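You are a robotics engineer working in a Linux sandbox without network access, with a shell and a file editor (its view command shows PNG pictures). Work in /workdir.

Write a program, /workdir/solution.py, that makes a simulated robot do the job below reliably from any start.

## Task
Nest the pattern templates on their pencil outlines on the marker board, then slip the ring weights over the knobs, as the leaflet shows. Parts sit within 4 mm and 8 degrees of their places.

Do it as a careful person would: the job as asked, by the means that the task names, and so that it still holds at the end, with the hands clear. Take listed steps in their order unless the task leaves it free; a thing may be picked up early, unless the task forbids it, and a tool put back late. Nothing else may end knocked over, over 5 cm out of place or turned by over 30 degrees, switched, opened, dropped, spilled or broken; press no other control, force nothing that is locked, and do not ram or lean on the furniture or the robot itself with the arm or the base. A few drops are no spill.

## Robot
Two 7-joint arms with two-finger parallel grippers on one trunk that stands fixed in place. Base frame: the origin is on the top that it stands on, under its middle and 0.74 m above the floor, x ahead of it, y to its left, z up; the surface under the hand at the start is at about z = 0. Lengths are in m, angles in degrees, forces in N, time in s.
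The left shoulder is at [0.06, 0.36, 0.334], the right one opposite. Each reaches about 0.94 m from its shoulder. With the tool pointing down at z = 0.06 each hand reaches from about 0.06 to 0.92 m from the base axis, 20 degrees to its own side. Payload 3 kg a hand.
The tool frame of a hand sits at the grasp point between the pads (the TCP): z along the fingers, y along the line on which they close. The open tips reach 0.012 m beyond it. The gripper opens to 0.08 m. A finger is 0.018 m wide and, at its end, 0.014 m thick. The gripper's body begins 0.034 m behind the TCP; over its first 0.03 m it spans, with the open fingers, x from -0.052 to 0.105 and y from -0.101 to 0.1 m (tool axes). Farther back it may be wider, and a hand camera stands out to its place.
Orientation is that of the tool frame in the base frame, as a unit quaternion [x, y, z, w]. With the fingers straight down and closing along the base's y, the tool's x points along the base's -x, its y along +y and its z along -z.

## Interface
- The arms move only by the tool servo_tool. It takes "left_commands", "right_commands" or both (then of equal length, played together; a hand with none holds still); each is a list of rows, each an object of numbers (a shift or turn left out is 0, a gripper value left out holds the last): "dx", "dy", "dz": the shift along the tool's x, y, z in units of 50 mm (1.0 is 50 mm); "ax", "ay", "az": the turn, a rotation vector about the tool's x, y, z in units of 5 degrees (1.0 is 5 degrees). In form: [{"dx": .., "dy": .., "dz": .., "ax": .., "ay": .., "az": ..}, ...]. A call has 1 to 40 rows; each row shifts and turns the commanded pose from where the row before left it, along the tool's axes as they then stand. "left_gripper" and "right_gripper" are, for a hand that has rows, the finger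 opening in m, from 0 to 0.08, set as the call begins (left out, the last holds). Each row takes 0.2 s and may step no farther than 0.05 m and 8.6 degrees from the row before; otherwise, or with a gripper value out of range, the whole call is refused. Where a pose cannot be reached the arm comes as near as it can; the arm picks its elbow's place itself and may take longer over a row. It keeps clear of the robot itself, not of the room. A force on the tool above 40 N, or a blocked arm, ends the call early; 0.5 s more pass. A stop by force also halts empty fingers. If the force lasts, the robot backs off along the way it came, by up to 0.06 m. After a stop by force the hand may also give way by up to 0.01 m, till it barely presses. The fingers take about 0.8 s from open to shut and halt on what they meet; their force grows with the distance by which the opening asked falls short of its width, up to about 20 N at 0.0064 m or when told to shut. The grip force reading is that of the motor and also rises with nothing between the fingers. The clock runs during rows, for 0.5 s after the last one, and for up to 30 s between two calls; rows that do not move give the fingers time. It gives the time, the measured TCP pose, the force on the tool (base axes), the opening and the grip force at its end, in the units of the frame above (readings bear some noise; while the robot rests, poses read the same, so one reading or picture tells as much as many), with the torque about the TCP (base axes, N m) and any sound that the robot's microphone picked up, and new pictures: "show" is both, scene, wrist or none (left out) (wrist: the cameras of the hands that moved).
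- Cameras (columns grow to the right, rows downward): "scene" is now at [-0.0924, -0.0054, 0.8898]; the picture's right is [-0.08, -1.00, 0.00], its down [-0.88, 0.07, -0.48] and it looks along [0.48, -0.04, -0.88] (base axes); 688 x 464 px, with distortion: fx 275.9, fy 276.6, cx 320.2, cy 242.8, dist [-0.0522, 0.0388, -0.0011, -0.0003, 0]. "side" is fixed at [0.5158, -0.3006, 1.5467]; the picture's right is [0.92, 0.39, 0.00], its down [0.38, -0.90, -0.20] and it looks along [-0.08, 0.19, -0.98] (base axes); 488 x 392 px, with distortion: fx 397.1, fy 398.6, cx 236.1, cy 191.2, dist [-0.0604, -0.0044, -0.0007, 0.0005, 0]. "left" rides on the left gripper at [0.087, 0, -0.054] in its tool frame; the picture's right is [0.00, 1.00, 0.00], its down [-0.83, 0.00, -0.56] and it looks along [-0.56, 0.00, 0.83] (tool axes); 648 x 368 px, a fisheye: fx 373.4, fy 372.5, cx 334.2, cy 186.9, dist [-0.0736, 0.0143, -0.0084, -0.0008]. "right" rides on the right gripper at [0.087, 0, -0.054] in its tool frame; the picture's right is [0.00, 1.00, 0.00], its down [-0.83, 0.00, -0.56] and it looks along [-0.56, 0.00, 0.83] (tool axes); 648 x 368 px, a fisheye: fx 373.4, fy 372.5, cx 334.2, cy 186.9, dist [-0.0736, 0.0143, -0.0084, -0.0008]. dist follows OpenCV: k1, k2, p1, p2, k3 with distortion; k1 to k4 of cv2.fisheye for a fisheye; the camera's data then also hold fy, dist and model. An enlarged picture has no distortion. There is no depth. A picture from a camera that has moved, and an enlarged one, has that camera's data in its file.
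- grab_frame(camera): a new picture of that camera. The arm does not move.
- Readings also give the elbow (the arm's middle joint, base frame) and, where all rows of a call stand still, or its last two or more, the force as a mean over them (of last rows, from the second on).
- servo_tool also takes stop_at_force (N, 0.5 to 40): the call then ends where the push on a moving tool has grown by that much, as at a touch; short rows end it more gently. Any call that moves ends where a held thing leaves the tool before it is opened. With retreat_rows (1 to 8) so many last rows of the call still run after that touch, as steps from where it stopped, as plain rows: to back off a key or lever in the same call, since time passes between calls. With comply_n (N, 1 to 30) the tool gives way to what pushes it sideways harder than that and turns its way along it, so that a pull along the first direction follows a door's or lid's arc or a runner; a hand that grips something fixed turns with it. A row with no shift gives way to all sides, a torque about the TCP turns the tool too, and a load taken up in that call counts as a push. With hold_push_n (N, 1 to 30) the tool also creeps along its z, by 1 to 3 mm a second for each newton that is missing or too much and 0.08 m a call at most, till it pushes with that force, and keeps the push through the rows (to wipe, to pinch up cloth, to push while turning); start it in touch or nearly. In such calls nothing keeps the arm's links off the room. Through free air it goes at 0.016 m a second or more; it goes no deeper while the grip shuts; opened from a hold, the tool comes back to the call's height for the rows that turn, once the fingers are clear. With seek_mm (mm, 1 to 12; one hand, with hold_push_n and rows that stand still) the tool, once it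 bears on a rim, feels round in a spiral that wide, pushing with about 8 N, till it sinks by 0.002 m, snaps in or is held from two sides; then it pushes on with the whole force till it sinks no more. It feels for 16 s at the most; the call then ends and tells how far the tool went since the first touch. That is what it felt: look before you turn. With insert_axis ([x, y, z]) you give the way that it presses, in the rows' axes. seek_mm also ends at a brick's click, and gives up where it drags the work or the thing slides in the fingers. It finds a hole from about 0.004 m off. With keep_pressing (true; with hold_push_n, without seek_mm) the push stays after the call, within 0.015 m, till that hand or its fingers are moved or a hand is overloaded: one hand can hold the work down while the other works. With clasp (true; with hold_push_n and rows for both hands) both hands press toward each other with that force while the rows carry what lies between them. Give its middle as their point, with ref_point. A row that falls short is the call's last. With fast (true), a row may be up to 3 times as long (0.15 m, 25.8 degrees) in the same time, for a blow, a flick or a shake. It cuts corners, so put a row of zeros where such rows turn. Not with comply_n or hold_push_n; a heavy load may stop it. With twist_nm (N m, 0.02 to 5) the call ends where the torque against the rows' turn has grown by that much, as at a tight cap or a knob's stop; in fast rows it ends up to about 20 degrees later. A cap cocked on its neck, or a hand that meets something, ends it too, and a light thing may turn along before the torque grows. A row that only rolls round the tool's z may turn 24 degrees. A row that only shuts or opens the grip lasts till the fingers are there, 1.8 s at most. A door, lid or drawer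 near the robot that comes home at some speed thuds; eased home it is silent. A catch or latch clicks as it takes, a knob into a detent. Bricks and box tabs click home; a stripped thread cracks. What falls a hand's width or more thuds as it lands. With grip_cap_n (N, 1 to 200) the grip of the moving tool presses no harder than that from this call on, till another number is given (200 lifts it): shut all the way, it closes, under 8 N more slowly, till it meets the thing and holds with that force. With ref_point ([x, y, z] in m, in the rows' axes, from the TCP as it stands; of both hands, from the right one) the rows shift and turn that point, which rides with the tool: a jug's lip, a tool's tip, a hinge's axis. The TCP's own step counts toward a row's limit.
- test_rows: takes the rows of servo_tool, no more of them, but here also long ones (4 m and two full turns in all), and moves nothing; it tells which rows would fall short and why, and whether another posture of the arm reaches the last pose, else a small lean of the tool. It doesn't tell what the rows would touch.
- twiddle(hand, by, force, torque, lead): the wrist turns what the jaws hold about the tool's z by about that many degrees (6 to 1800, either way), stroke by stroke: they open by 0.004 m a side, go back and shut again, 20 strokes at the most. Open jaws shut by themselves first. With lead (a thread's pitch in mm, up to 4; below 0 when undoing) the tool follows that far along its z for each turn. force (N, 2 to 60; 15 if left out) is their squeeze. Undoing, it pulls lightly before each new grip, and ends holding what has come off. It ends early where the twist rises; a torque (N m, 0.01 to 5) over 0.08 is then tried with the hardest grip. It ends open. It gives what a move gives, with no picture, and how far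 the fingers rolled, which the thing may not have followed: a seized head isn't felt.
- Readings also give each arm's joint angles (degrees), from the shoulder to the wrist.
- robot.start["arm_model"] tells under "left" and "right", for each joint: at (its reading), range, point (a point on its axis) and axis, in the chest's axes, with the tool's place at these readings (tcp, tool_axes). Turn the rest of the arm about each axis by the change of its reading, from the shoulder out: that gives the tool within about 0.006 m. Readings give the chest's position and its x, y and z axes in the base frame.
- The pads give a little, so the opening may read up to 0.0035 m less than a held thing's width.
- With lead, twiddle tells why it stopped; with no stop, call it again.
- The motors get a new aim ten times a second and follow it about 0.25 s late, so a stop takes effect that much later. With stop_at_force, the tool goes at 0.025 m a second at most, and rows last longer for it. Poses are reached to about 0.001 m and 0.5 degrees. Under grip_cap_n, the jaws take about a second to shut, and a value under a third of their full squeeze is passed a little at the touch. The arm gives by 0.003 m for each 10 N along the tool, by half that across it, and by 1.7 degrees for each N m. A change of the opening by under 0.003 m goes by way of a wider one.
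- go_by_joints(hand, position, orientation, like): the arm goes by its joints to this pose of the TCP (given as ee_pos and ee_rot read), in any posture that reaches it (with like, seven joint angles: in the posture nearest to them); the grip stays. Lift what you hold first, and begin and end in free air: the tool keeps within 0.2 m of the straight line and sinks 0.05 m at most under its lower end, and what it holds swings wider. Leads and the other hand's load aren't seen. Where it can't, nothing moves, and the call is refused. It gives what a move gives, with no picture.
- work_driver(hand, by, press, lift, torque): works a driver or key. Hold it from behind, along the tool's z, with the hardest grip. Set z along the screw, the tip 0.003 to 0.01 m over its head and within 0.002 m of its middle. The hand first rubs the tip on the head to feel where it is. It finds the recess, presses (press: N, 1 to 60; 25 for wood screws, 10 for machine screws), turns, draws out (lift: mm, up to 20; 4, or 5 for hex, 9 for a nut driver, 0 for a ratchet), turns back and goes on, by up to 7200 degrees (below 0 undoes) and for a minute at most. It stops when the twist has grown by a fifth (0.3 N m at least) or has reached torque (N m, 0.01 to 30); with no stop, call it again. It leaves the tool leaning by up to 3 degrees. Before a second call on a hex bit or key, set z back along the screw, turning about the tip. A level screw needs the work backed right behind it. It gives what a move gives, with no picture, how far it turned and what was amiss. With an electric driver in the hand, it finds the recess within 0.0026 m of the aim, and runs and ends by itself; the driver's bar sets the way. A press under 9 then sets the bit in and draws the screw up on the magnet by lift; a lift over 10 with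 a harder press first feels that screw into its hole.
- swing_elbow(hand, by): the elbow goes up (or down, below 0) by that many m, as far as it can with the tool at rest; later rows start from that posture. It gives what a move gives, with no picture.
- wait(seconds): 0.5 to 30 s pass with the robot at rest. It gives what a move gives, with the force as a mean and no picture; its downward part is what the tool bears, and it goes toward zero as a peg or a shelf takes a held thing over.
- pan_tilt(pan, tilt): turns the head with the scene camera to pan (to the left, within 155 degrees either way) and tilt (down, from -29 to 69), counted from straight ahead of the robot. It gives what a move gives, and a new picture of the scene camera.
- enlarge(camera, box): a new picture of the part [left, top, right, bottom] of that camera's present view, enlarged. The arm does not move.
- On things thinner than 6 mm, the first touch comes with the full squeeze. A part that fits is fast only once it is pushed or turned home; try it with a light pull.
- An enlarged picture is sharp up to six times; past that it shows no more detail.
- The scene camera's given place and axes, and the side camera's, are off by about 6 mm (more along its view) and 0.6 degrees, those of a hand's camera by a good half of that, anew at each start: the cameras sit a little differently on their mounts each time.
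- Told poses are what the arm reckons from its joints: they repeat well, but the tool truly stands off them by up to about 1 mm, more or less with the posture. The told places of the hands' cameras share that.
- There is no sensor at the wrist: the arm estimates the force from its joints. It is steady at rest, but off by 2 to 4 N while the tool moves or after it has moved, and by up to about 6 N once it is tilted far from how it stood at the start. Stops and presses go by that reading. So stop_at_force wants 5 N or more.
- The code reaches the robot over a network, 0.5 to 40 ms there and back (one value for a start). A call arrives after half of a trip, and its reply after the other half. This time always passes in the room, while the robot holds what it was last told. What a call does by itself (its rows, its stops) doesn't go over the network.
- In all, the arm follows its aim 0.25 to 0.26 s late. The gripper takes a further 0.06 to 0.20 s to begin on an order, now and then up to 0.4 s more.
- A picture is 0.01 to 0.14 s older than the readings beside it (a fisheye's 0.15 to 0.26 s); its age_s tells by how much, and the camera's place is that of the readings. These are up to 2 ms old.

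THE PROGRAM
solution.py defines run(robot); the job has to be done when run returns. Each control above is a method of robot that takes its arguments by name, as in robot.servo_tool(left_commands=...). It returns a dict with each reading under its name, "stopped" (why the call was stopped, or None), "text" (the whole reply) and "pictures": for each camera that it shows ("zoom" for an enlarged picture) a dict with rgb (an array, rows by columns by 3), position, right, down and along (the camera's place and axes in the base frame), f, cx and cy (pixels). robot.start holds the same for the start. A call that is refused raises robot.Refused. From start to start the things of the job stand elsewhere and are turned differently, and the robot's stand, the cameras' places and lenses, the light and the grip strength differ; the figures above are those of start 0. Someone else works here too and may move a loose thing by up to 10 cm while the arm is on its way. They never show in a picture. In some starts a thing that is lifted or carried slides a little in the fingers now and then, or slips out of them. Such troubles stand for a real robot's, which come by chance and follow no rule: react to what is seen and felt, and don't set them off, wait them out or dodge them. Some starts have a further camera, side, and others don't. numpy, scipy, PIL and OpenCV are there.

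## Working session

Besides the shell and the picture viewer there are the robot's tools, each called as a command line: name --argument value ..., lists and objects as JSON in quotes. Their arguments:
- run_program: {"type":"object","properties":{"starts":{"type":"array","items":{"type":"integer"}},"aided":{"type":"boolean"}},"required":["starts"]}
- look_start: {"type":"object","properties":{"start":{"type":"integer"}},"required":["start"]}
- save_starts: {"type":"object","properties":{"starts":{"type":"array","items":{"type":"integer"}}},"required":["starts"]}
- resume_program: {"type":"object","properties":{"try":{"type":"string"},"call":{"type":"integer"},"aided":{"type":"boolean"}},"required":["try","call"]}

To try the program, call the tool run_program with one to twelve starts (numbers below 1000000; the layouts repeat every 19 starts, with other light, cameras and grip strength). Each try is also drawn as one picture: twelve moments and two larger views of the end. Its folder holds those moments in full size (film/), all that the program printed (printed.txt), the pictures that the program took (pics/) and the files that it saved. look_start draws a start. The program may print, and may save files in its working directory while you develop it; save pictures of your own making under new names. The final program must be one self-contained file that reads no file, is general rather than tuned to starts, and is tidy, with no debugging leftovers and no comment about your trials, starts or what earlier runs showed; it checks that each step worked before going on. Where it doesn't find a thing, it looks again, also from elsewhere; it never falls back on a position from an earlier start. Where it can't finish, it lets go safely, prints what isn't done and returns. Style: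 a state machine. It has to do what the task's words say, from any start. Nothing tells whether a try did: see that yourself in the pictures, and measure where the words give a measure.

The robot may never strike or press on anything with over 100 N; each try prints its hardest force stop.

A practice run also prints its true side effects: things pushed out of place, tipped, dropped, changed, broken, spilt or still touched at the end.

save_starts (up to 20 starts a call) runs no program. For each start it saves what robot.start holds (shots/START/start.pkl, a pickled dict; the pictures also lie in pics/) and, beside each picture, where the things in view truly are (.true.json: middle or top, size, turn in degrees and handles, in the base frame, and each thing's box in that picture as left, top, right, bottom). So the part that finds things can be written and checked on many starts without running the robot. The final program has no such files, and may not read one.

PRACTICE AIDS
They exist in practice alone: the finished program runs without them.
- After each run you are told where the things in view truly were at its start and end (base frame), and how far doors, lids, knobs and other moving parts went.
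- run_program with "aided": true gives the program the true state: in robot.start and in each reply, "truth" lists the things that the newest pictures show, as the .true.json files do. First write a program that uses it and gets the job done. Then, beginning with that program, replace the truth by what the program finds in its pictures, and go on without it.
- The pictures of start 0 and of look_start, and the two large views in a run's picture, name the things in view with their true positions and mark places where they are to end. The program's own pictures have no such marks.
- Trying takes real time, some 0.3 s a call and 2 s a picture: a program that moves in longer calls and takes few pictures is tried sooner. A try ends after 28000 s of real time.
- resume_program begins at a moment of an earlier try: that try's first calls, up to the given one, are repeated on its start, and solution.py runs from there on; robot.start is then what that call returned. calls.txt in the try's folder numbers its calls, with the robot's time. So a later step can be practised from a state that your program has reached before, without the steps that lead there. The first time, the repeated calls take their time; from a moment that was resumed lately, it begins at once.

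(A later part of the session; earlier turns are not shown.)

run_program --starts '[4,14,17,12,5]'

```text
start 4: the program ran to its end; ended at 706 s after 474 calls; force stops 0; side effects: none; picture: runs/019_start4/film.png
truly, at the start (base frame, m): marker board middle [0.331, -0.077, 0.007], turned 3.0 degrees; pocket flap template middle [0.593, 0.251, 0.015], turned -95.0 degrees; pocket flap template middle [0.275, 0.168, 0.021], turned 90.0 degrees; diamond gusset template middle [0.266, -0.554, 0.021], turned -12.0 degrees; vent gusset template middle [0.1, -0.47, 0.015], turned 30.0 degrees; vent gusset template middle [0.568, -0.438, 0.015], turned 88.0 degrees; pocket flap template middle [0.164, 0.227, 0.015], turned -97.0 degrees; pocket flap template middle [0.362, 0.168, 0.021], turned -90.0 degrees; cuff template middle [0.368, -0.372, 0.021], turned -90.0 degrees; zip guard template middle [0.368, -0.533, 0.021], turned -90.0 degrees; placket template middle [0.457, -0.368, 0.021], turned -90.0 degrees; sleeve tab template middle [0.457, -0.522, 0.021], turned -90.0 degrees; ring weight middle [0.453, 0.114, 0.013], turned -33.0 degrees; ring weight middle [0.585, 0.433, 0.007], turned 171.0 degrees; ring weight middle [0.298, 0.281, 0.013], turned 75.0 degrees; ring weight middle [0.445, 0.276, 0.013], turned 27.0 degrees
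truly, at the end (base frame, m): marker board middle [0.331, -0.077, 0.007], turned 3.0 degrees; pocket flap template middle [0.266, -0.162, 0.024], turned -177.0 degrees; pocket flap template middle [0.263, -0.101, 0.024], turned 4.0 degrees; diamond gusset template middle [0.333, -0.128, 0.024], turned 93.0 degrees; vent gusset template middle [0.456, -0.122, 0.024], turned 3.0 degrees; vent gusset template middle [0.211, -0.135, 0.024], turned -176.0 degrees; pocket flap template middle [0.4, -0.095, 0.024], turned 2.0 degrees; pocket flap template middle [0.403, -0.156, 0.024], turned -178.0 degrees; cuff template middle [0.283, -0.039, 0.024], turned 3.0 degrees; zip guard template middle [0.42, -0.032, 0.024], turned 3.0 degrees; placket template middle [0.274, 0.013, 0.024], turned 3.0 degrees; sleeve tab template middle [0.403, 0.019, 0.024], turned 3.0 degrees; ring weight middle [0.282, -0.039, 0.02], turned -70.0 degrees; ring weight middle [0.404, -0.157, 0.02], turned 137.0 degrees; ring weight middle [0.263, -0.102, 0.02], turned -92.0 degrees; ring weight middle [0.267, -0.162, 0.02], turned -1.0 degrees
GRASP: the right arm did not finish its move (out of reach)
SET_DOWN: the ring weight has shifted in the fingers
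All parts are in place.

start 14: the program ran to its end; ended at 428 s after 251 calls; force stops 0; side effects: none; picture: runs/019_start14/film.png
truly, at the start (base frame, m): marker board middle [0.365, -0.093, 0.007], turned -89.0 degrees; pocket flap template middle [0.275, 0.322, 0.021], turned -90.0 degrees; pocket flap template middle [0.275, 0.168, 0.021], turned 90.0 degrees; diamond gusset template middle [0.408, -0.542, 0.021], turned -175.0 degrees; vent gusset template middle [0.139, -0.453, 0.015], turned 91.0 degrees; vent gusset template middle [0.166, -0.3, 0.015], turned 23.0 degrees; pocket flap template middle [0.362, 0.322, 0.021], turned 90.0 degrees; pocket flap template middle [0.156, 0.221, 0.015], turned 88.0 degrees; cuff template middle [0.368, -0.372, 0.021], turned -90.0 degrees; zip guard template middle [0.613, -0.404, 0.015], turned 30.0 degrees; placket template middle [0.457, -0.368, 0.021], turned -90.0 degrees; sleeve tab template middle [0.315, -0.642, 0.015], turned 171.0 degrees; ring weight middle [0.597, 0.205, 0.007], turned 127.0 degrees; ring weight middle [0.441, 0.189, 0.013], turned -1.0 degrees; ring weight middle [0.371, 0.472, 0.007], turned 81.0 degrees; ring weight middle [0.149, 0.055, 0.007], turned 157.0 degrees
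truly, at the end (base frame, m): marker board middle [0.365, -0.093, 0.007], turned -89.0 degrees; pocket flap template middle [0.275, 0.322, 0.021], turned -90.0 degrees; pocket flap template middle [0.281, -0.026, 0.024], turned 91.0 degrees; diamond gusset template middle [0.408, -0.542, 0.021], turned -175.0 degrees; vent gusset template middle [0.139, -0.453, 0.015], turned 91.0 degrees; vent gusset template middle [0.573, -0.597, 0.015], turned 40.0 degrees; pocket flap template middle [0.362, 0.322, 0.021], turned 90.0 degrees; pocket flap template middle [0.156, 0.221, 0.015], turned 88.0 degrees; cuff template middle [0.169, -0.053, 0.015], turned -81.0 degrees; zip guard template middle [0.613, -0.404, 0.015], turned 30.0 degrees; placket template middle [0.457, -0.368, 0.021], turned -90.0 degrees; sleeve tab template middle [0.315, -0.642, 0.015], turned 171.0 degrees; ring weight middle [0.597, 0.205, 0.007], turned 127.0 degrees; ring weight middle [0.441, 0.189, 0.013], turned -1.0 degrees; ring weight middle [0.371, 0.472, 0.007], turned 81.0 degrees; ring weight middle [0.358, 0.172, 0.013], turned 152.0 degrees
CARRY: the right arm did not finish its move (stopped (right hand): the held thing left the tool; the commanded pose is now the measured one)
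GRASP: the right arm did not finish its move (out of reach)
CHOOSE: no grip for the pocket flap is clear
CHOOSE: no grip for the pocket flap is clear
CHOOSE: no grip for the pocket flap is clear
Not done: pocket flap (step 2), vent gusset (step 3), vent gusset (step 3), diamond gusset (step 3), pocket flap (step 4), pocket flap (step 4), zip guard (step 5), cuff (step 5), sleeve tab (step 6), placket (step 6), ring weight (step 7), ring weight (step 7), ring weight (step 7), ring weight (step 7), ring weight (step 7)

start 17: the program ran to its end; ended at 689 s after 467 calls; force stops 0; side effects: none; picture: runs/019_start17/film.png
truly, at the start (base frame, m): marker board middle [0.305, -0.09, 0.007], turned -90.0 degrees; pocket flap template middle [0.225, 0.322, 0.021], turned -90.0 degrees; pocket flap template middle [0.225, 0.168, 0.021], turned 90.0 degrees; diamond gusset template middle [0.383, -0.329, 0.021], turned 92.0 degrees; vent gusset template middle [0.104, -0.241, 0.015], turned -143.0 degrees; vent gusset template middle [0.276, -0.348, 0.021], turned -87.0 degrees; pocket flap template middle [0.312, 0.322, 0.021], turned 90.0 degrees; pocket flap template middle [0.389, 0.464, 0.015], turned 177.0 degrees; cuff template middle [0.4, -0.64, 0.015], turned -4.0 degrees; zip guard template middle [0.318, -0.533, 0.021], turned -90.0 degrees; placket template middle [0.358, -0.415, 0.021], turned -174.0 degrees; sleeve tab template middle [0.531, -0.495, 0.015], turned -121.0 degrees; ring weight middle [0.618, 0.187, 0.007], turned -40.0 degrees; ring weight middle [0.592, 0.27, 0.007], turned 106.0 degrees; ring weight middle [0.519, 0.47, 0.007], turned -21.0 degrees; ring weight middle [0.411, 0.212, 0.013], turned -58.0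 degrees
truly, at the end (base frame, m): marker board middle [0.305, -0.09, 0.007], turned -90.0 degrees; pocket flap template middle [0.283, -0.022, 0.024], turned -90.0 degrees; pocket flap template middle [0.222, -0.021, 0.024], turned 90.0 degrees; diamond gusset template middle [0.253, -0.09, 0.024], turned 1.0 degrees; vent gusset template middle [0.252, -0.212, 0.024], turned -89.0 degrees; vent gusset template middle [0.253, 0.032, 0.024], turned 90.0 degrees; pocket flap template middle [0.223, -0.158, 0.024], turned 90.0 degrees; pocket flap template middle [0.284, -0.158, 0.024], turned -90.0 degrees; cuff template middle [0.345, -0.044, 0.024], turned -90.0 degrees; zip guard template middle [0.345, -0.18, 0.024], turned -90.0 degrees; placket template middle [0.397, -0.039, 0.024], turned -90.0 degrees; sleeve tab template middle [0.396, -0.167, 0.024], turned -90.0 degrees; ring weight middle [0.346, -0.043, 0.02], turned -140.0 degrees; ring weight middle [0.223, -0.159, 0.02], turned 46.0 degrees; ring weight middle [0.284, -0.021, 0.02], turned -112.0 degrees; ring weight middle [0.222, -0.021, 0.02], turned -108.0 degrees
APPROACH: the pocket flap is not where it was
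All parts are in place.

start 12: the program ran to its end; ended at 667 s after 446 calls; force stops 0; side effects: none; picture: runs/019_start12/film.png
truly, at the start (base frame, m): marker board middle [0.382, -0.096, 0.007], turned -90.0 degrees; pocket flap template middle [0.275, 0.322, 0.021], turned -90.0 degrees; pocket flap template middle [0.275, 0.168, 0.021], turned 90.0 degrees; diamond gusset template middle [0.28, -0.32, 0.021], turned -70.0 degrees; vent gusset template middle [0.466, -0.542, 0.021], turned -101.0 degrees; pocket flap template middle [0.405, 0.323, 0.021], turned 174.0 degrees; pocket flap template middle [0.351, 0.161, 0.021], turned 89.0 degrees; cuff template middle [0.368, -0.372, 0.021], turned -90.0 degrees; zip guard template middle [0.179, -0.561, 0.015], turned 125.0 degrees; placket template middle [0.457, -0.368, 0.021], turned -90.0 degrees; sleeve tab template middle [0.171, -0.418, 0.015], turned -84.0 degrees; ring weight middle [0.624, 0.205, 0.007], turned 165.0 degrees; ring weight middle [0.281, 0.465, 0.007], turned 97.0 degrees; ring weight middle [0.551, 0.208, 0.007], turned -89.0 degrees; ring weight middle [0.582, 0.274, 0.007], turned -26.0 degrees; ring weight middle [0.297, -0.506, 0.013], turned -21.0 degrees
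truly, at the end (base frame, m): marker board middle [0.382, -0.096, 0.007], turned -90.0 degrees; pocket flap template middle [0.361, -0.165, 0.024], turned -90.0 degrees; pocket flap template middle [0.36, -0.028, 0.024], turned -89.0 degrees; diamond gusset template middle [0.33, -0.097, 0.024], turned 0.0 degrees; vent gusset template middle [0.331, -0.218, 0.024], turned -89.0 degrees; vent gusset template middle [0.328, 0.025, 0.024], turned 90.0 degrees; pocket flap template middle [0.3, -0.166, 0.024], turned 90.0 degrees; pocket flap template middle [0.299, -0.029, 0.024], turned 90.0 degrees; cuff template middle [0.422, -0.05, 0.024], turned -89.0 degrees; zip guard template middle [0.423, -0.187, 0.024], turned -90.0 degrees; placket template middle [0.473, -0.045, 0.024], turned -90.0 degrees; sleeve tab template middle [0.474, -0.173, 0.024], turned -90.0 degrees; ring weight middle [0.361, -0.166, 0.02], turned 55.0 degrees; ring weight middle [0.421, -0.05, 0.02], turned 127.0 degrees; ring weight middle [0.3, -0.166, 0.02], turned -108.0 degrees; ring weight middle [0.299, -0.029, 0.02], turned -77.0 degrees
All parts are in place.

start 5: the program ran to its end; ended at 811 s after 561 calls; force stops 0; side effects: none; picture: runs/019_start5/film.png
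truly, at the start (base frame, m): marker board middle [0.331, 0.159, 0.007], turned -92.0 degrees; pocket flap template middle [0.225, 0.572, 0.021], turned -90.0 degrees; pocket flap template middle [0.225, 0.418, 0.021], turned 90.0 degrees; diamond gusset template middle [0.108, -0.099, 0.015], turned 7.0 degrees; vent gusset template middle [0.572, -0.203, 0.015], turned -163.0 degrees; vent gusset template middle [0.221, -0.301, 0.021], turned -127.0 degrees; pocket flap template middle [0.312, 0.572, 0.021], turned 90.0 degrees; pocket flap template middle [0.349, 0.412, 0.021], turned -92.0 degrees; cuff template middle [0.318, -0.122, 0.021], turned -90.0 degrees; zip guard template middle [0.106, -0.229, 0.015], turned 95.0 degrees; placket template middle [0.407, -0.118, 0.021], turned -90.0 degrees; sleeve tab template middle [0.407, -0.272, 0.021], turned -90.0 degrees; ring weight middle [0.396, 0.719, 0.007], turned 160.0 degrees; ring weight middle [0.119, 0.585, 0.007], turned -13.0 degrees; ring weight middle [0.564, 0.602, 0.007], turned -167.0 degrees; ring weight middle [0.415, 0.399, 0.013], turned 89.0 degrees
truly, at the end (base frame, m): marker board middle [0.331, 0.159, 0.007], turned -92.0 degrees; pocket flap template middle [0.312, 0.228, 0.024], turned -92.0 degrees; pocket flap template middle [0.307, 0.091, 0.024], turned -92.0 degrees; diamond gusset template middle [0.278, 0.161, 0.024], turned -3.0 degrees; vent gusset template middle [0.284, 0.283, 0.024], turned 88.0 degrees; vent gusset template middle [0.274, 0.038, 0.024], turned -92.0 degrees; pocket flap template middle [0.251, 0.231, 0.024], turned 87.0 degrees; pocket flap template middle [0.246, 0.094, 0.024], turned 88.0 degrees; cuff template middle [0.373, 0.203, 0.024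], turned -93.0 degrees; zip guard template middle [0.367, 0.066, 0.024], turned -93.0 degrees; placket template middle [0.425, 0.206, 0.024], turned -92.0 degrees; sleeve tab template middle [0.419, 0.078, 0.024], turned -92.0 degrees; ring weight middle [0.307, 0.091, 0.02], turned -142.0 degrees; ring weight middle [0.313, 0.227, 0.02], turned -68.0 degrees; ring weight middle [0.246, 0.094, 0.02], turned 91.0 degrees; ring weight middle [0.251, 0.231, 0.02], turned 54.0 degrees
GRASP: the left arm did not finish its move (stopped in row 6 (left hand): the held thing left the tool; the commanded pose is now the measured one)
GRASP: the left arm did not finish its move (stopped in row 7 (left hand): the held thing left the tool; the commanded pose is now the measured one)
CHOOSE: no grip for the ring weight is clear
CHOOSE: no grip for the ring weight is clear
CHOOSE: no grip for the ring weight is clear
APPROACH: the pocket flap is not where it was
Not done: ring weight (step 7)
```

```bash
cd /workdir && ls && wc -l src/* && cat ctx.sh lg.sh lq.sh build.sh ed.py
```

```text
build.sh
core.py
ctx.sh
dev.py
ed.py
grid.py
keep
lg.sh
lq.sh
mont.py
pics
runs
shots
solution.py
src
start0
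t1.py
t10.py
t11.py
t12.py
t2.py
t3.py
t4.py
t5.py
t6.py
t7.py
t8.py
t9.py
tall.py
tblob.py
tcmd.py
thard.py
tp.sh
tplan.py
tref.py
tres.py
tring.py
truth.py
tseek.py
tway.py
tway2.py
vc.py
vz.py
  205 src/a_model.py
  541 src/b_vision.py
  369 src/c_motion.py
  561 src/d_job.py
   45 src/exp_common.py
   58 src/kin0.py
  107 src/z_dev.py
 1886 total
#!/bin/bash
# context round each trouble
/workdir/lg.sh $1 | grep -v "recognise\|^[0-9]* [A-Z_]*$\| board v\|arrival\|SEAT.*misfit\|NONE$\|servo_tool stopped" | grep -B${2:-3} -A${3:-3} "PRINT [A-Z_]*:" | cut -c1-${4:-150}
#!/bin/bash
# compact log: lg.sh 012_0 [from] [to]
awk -v a=${2:-0} -v b=${3:-99999} '{n=substr($0,2,4)+0; if(n>=a&&n<=b) print}' /workdir/runs/${1/_/_start}/log.txt | sed -E 's/^\[ *([0-9]+) [^]]*\]/\1/; s/ +/ /g; s/\[ /[/g; s/ \]/]/g; s/ at \[.*//' 
#!/bin/bash
/workdir/lg.sh "$@" | grep -v "recognise\|^[0-9]* [A-Z_]*$\| go \| board v"
#!/bin/bash
cd /workdir
files="src/a_model.py src/b_vision.py src/c_motion.py src/d_job.py"
python3 - $files <<'P' > core.py
import sys
print("\n\n".join(open(f).read() for f in sys.argv[1:]),end="")
P
if [ "$1" = dev ]; then (cat core.py; echo; echo; cat src/z_dev.py $2) > solution.py; else cp core.py solution.py; fi
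python3 -c "import solution" && wc -l solution.py
def sub(f,*pairs):
    p='/workdir/src/'+{'a':'a_model','b':'b_vision','c':'c_motion','d':'d_job','z':'z_dev'}[f]+'.py'; s=open(p).read()
    for a,b in zip(pairs[::2],pairs[1::2]):
        assert s.count(a)==1,(s.count(a),a)
        s=s.replace(a,b)
    open(p,'w').write(s)
def between(f,a,b,new):
    p='/workdir/src/'+{'a':'a_model','b':'b_vision','c':'c_motion','d':'d_job','z':'z_dev'}[f]+'.py'; s=open(p).read()
    assert s.count(a)==1,(s.count(a),a)
    i=s.index(a); j=s.index(b,i) if b else len(s)
    open(p,'w').write(s[:i]+new+s[j:])
```

```bash
cd /workdir && cat src/a_model.py
```

```text
"""Nest the pattern templates on the marker board, then slip the ring weights over the knobs.

The hand cameras are calibrated on the board's pencil outlines. Each part is then found, measured
where it lies, in the fingers and in its place, and moved along paths that are checked against a
model of the room. Lengths are in metres and angles in radians; poses are 4 x 4 matrices.
"""
from dataclasses import dataclass, replace
from enum import Enum, auto
from itertools import product

import cv2
import numpy as np
from scipy.ndimage import gaussian_filter1d
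from scipy.sparse.csgraph import dijkstra
from scipy.spatial.distance import cdist
from scipy.spatial.transform import Rotation

MM, DEG = 0.001, np.pi / 180


class Trouble(Exception):
    """A step did not work."""


# ---------------------------------------------------------------------------------------- geometry

def rot(axis, angle):
    """Rotation matrices about the x (0), y (1) or z (2) axis."""
    angle = np.asarray(angle, float)
    matrix = np.zeros(angle.shape + (3, 3))
    i, j = (axis + 1) % 3, (axis + 2) % 3
    matrix[..., axis, axis] = 1
    matrix[..., i, i] = matrix[..., j, j] = np.cos(angle)
    matrix[..., j, i] = np.sin(angle)
    matrix[..., i, j] = -np.sin(angle)
    return matrix


def make_pose(rotation, position=(0, 0, 0)):
    pose = np.zeros(np.shape(rotation)[:-2] + (4, 4))
    pose[..., :3, :3], pose[..., :3, 3], pose[..., 3, 3] = rotation, position, 1
    return pose


def flat_pose(x, y, z=0.0, yaw=0.0):
    return make_pose(rot(2, yaw), (x, y, z))


def hand_down(yaw, lean):
    """The tool pointing down with its camera toward yaw and its top leaning away from the camera."""
    return make_pose(rot(2, yaw) @ rot(1, -np.asarray(lean)) @ np.diag([1.0, -1, -1]))


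def nudge(change):
    """The poses given by shifts along, and then turns about, x, y and z."""
    change = np.asarray(change)
    return make_pose(rot(0, change[..., 3]) @ rot(1, change[..., 4]) @ rot(2, change[..., 5]), change[..., :3])


def raised(pose, height):
    return flat_pose(0, 0, height) @ pose


def apply(pose, points):
    return points @ np.swapaxes(pose[..., :3, :3], -1, -2) + pose[..., None, :3, 3]


def at_height(points, z):
    return np.concatenate([points, np.full(np.shape(points)[:-1] + (1,), z)], -1)


def yaw_of(pose):
    return np.arctan2(pose[1, 0] - pose[0, 1], pose[0, 0] + pose[1, 1])


def tilt_of(pose):
    return np.arccos(np.clip(pose[2, 2], -1, 1))


def difference(a, b):
    """The distance and the angle between two poses."""
    angle = np.arccos(np.clip((np.sum(a[:3, :3] * b[:3, :3]) - 1) / 2, -1, 1))
    return np.linalg.norm(a[:3, 3] - b[:3, 3]), angle


def unit(vectors):
    return vectors / np.maximum(np.linalg.norm(vectors, axis=-1, keepdims=True), 1e-12)


def ramp(value, zero, one):
    return np.clip((value - zero) / (one - zero), 0, 1)


def rectangle(half_x, half_y):
    return np.array([(half_x, half_y), (-half_x, half_y), (-half_x, -half_y), (half_x, -half_y)])


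def circle(radius, count=24):
    angles = np.arange(count) * 2 * np.pi / count
    return radius * np.c_[np.cos(angles), np.sin(angles)]


def border_points(outline, spacing):
    """Points along a counter-clockwise outline, and the outward normals there."""
    points, normals = [], []
    for a, b in zip(outline, np.roll(outline, -1, 0)):
        count = max(1, round(np.linalg.norm(b - a) / spacing))
        points.append(a + (b - a) * (np.arange(count)[:, None] + 0.5) / count)
        normals.append(np.tile(unit(b - a)[::-1] * (1, -1), (count, 1)))
    return np.vstack(points), np.vstack(normals)


def distance_outside(outline, points):
    """The distance of each point from an outline, negative inside it."""
    contour = (outline / MM).astype(np.float32)
    return -MM * np.array([cv2.pointPolygonTest(contour, (p[0] / MM, p[1] / MM), True) for p in points])


# --------------------------------------------------------------------------- the parts and the job

@dataclass(frozen=True, eq=False)
class Kind:
    """A kind of part. Its frame is on its underside, on the axis of the knob or bore."""
    name: str
    colour: str
    outline: np.ndarray
    grip_width: float = 14 * MM
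    thickness: float = 4 * MM
    height: float = 30 * MM
    symmetry: int = 1

    @property
    def radius(self):
        return np.linalg.norm(self.outline, axis=1).max()

    def misfit(self, a, b):
        """How far apart the corners of the part lie in two poses, seen from above."""
        corners = at_height(self.outline, 0)
        return np.linalg.norm((apply(a, corners) - apply(b, corners))[:, :2], axis=1).max()


def millimetres(*points):
    return np.array(points, float) * MM


FLAP = Kind("pocket flap", "tan", millimetres(
    (67.5, 29.5), (-67.5, 29.5), (-67.5, -1.3), (-38, -29.5), (38, -29.5), (67.5, -1.3)))
PLACKET = Kind("placket", "tan", millimetres((-85, 20), (-85, -20), (68, -20), (85, 0), (68, 20)))
VENT = Kind("vent gusset", "orange", millimetres((9, 26), (-18, 0), (9, -26)), grip_width=10 * MM)
DIAMOND = Kind("diamond gusset", "orange", circle(27 * MM, 4), symmetry=4)
CUFF = Kind("cuff", "blue", millimetres((90, 30), (-90, 30), (-90, -18), (-78, -30), (78, -30), (90, -18)))
TAB = Kind("sleeve tab", "blue", millimetres((57, 20), (-59, 20), (-42, 0), (-59, -20), (57, -20)))
ZIP = Kind("zip guard", "blue", millimetres(*(circle(1)[:13] * (45, 38) - (0, 8)), (-45, -30), (45, -30)))
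RING = Kind("ring weight", "black", circle(20.6 * MM, 80), 42 * MM, 14 * MM, 14 * MM, symmetry=36)
KINDS = (FLAP, PLACKET, VENT, DIAMOND, CUFF, TAB, ZIP, RING)

BOARD_OUTSIDE, BOARD_INSIDE = rectangle(0.1502, 0.1262), rectangle(0.1383, 0.1143)
PAPER_Z, FRAME_Z = 8.8 * MM, 13 * MM
TRAY_OUTSIDE, TRAY_FLOOR_Z, TRAY_RIM_Z, TRAY_RIM_WIDTH = rectangle(0.135, 0.160), 6 * MM, 12 * MM, 8 * MM
LEAFLET_FOOT, LEAFLET_HEIGHT, LEAFLET_SLOPE = rectangle(0.1, 0.21) + (0.1, 0), 0.265, 60 * DEG

# The leaflet's steps: kind, x and y of the knob in mm and turn in degrees, the board's ruler at -y.
LEAFLET_STEPS = (
    ((FLAP, -68.5, -82.5, 180), (FLAP, 68.5, -82.5, 180)),
    ((VENT, -127, -52, 180), (VENT, 127, -52, 0), (DIAMOND, 0, -52, 0)),
    ((FLAP, -68.5, -21.5, 0), (FLAP, 68.5, -21.5, 0)),
    ((ZIP, 91, 40, 0), (CUFF, -46, 40, 0)),
    ((TAB, 79, 92, 0), (PLACKET, -51, 92, 0)),
    ((RING, -68.5, -82.5, 0), (RING, 68.5, -82.5, 0), (RING, -68.5, -21.5, 0), (RING, 68.5, -21.5, 0),
     (RING, -46, 40, 0)),
)


@dataclass(eq=False)
class Part:
    kind: Kind
    pose: np.ndarray

    def plate(self, z=None):
        return apply(self.pose, at_height(self.kind.outline, self.kind.thickness if z is None else z))

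    def handle(self):
        """Points round the top and the foot of what the fingers hold: the knob, or the whole ring."""
        rim = circle(self.kind.grip_width / 2, 16)
        foot = 0 if self.kind is RING else self.kind.thickness
        return apply(self.pose, np.vstack([at_height(rim, self.kind.height), at_height(rim, foot)]))

    def surroundings(self, margin):
        return apply(self.pose, at_height(self.kind.outline + margin * unit(self.kind.outline), 0))


@dataclass(eq=False)
class Slot:
    """A place on the board and, once it is filled, the measured pose of its part; both in the board's frame."""
    kind: Kind
    pose: np.ndarray
    step: int
    seat: np.ndarray = None


def leaflet_slots():
    return [Slot(kind, flat_pose(x * MM, y * MM, PAPER_Z + FLAP.thickness * (kind is RING), turn * DEG), step)
            for step, entries in enumerate(LEAFLET_STEPS, 2) for kind, x, y, turn in entries]
```

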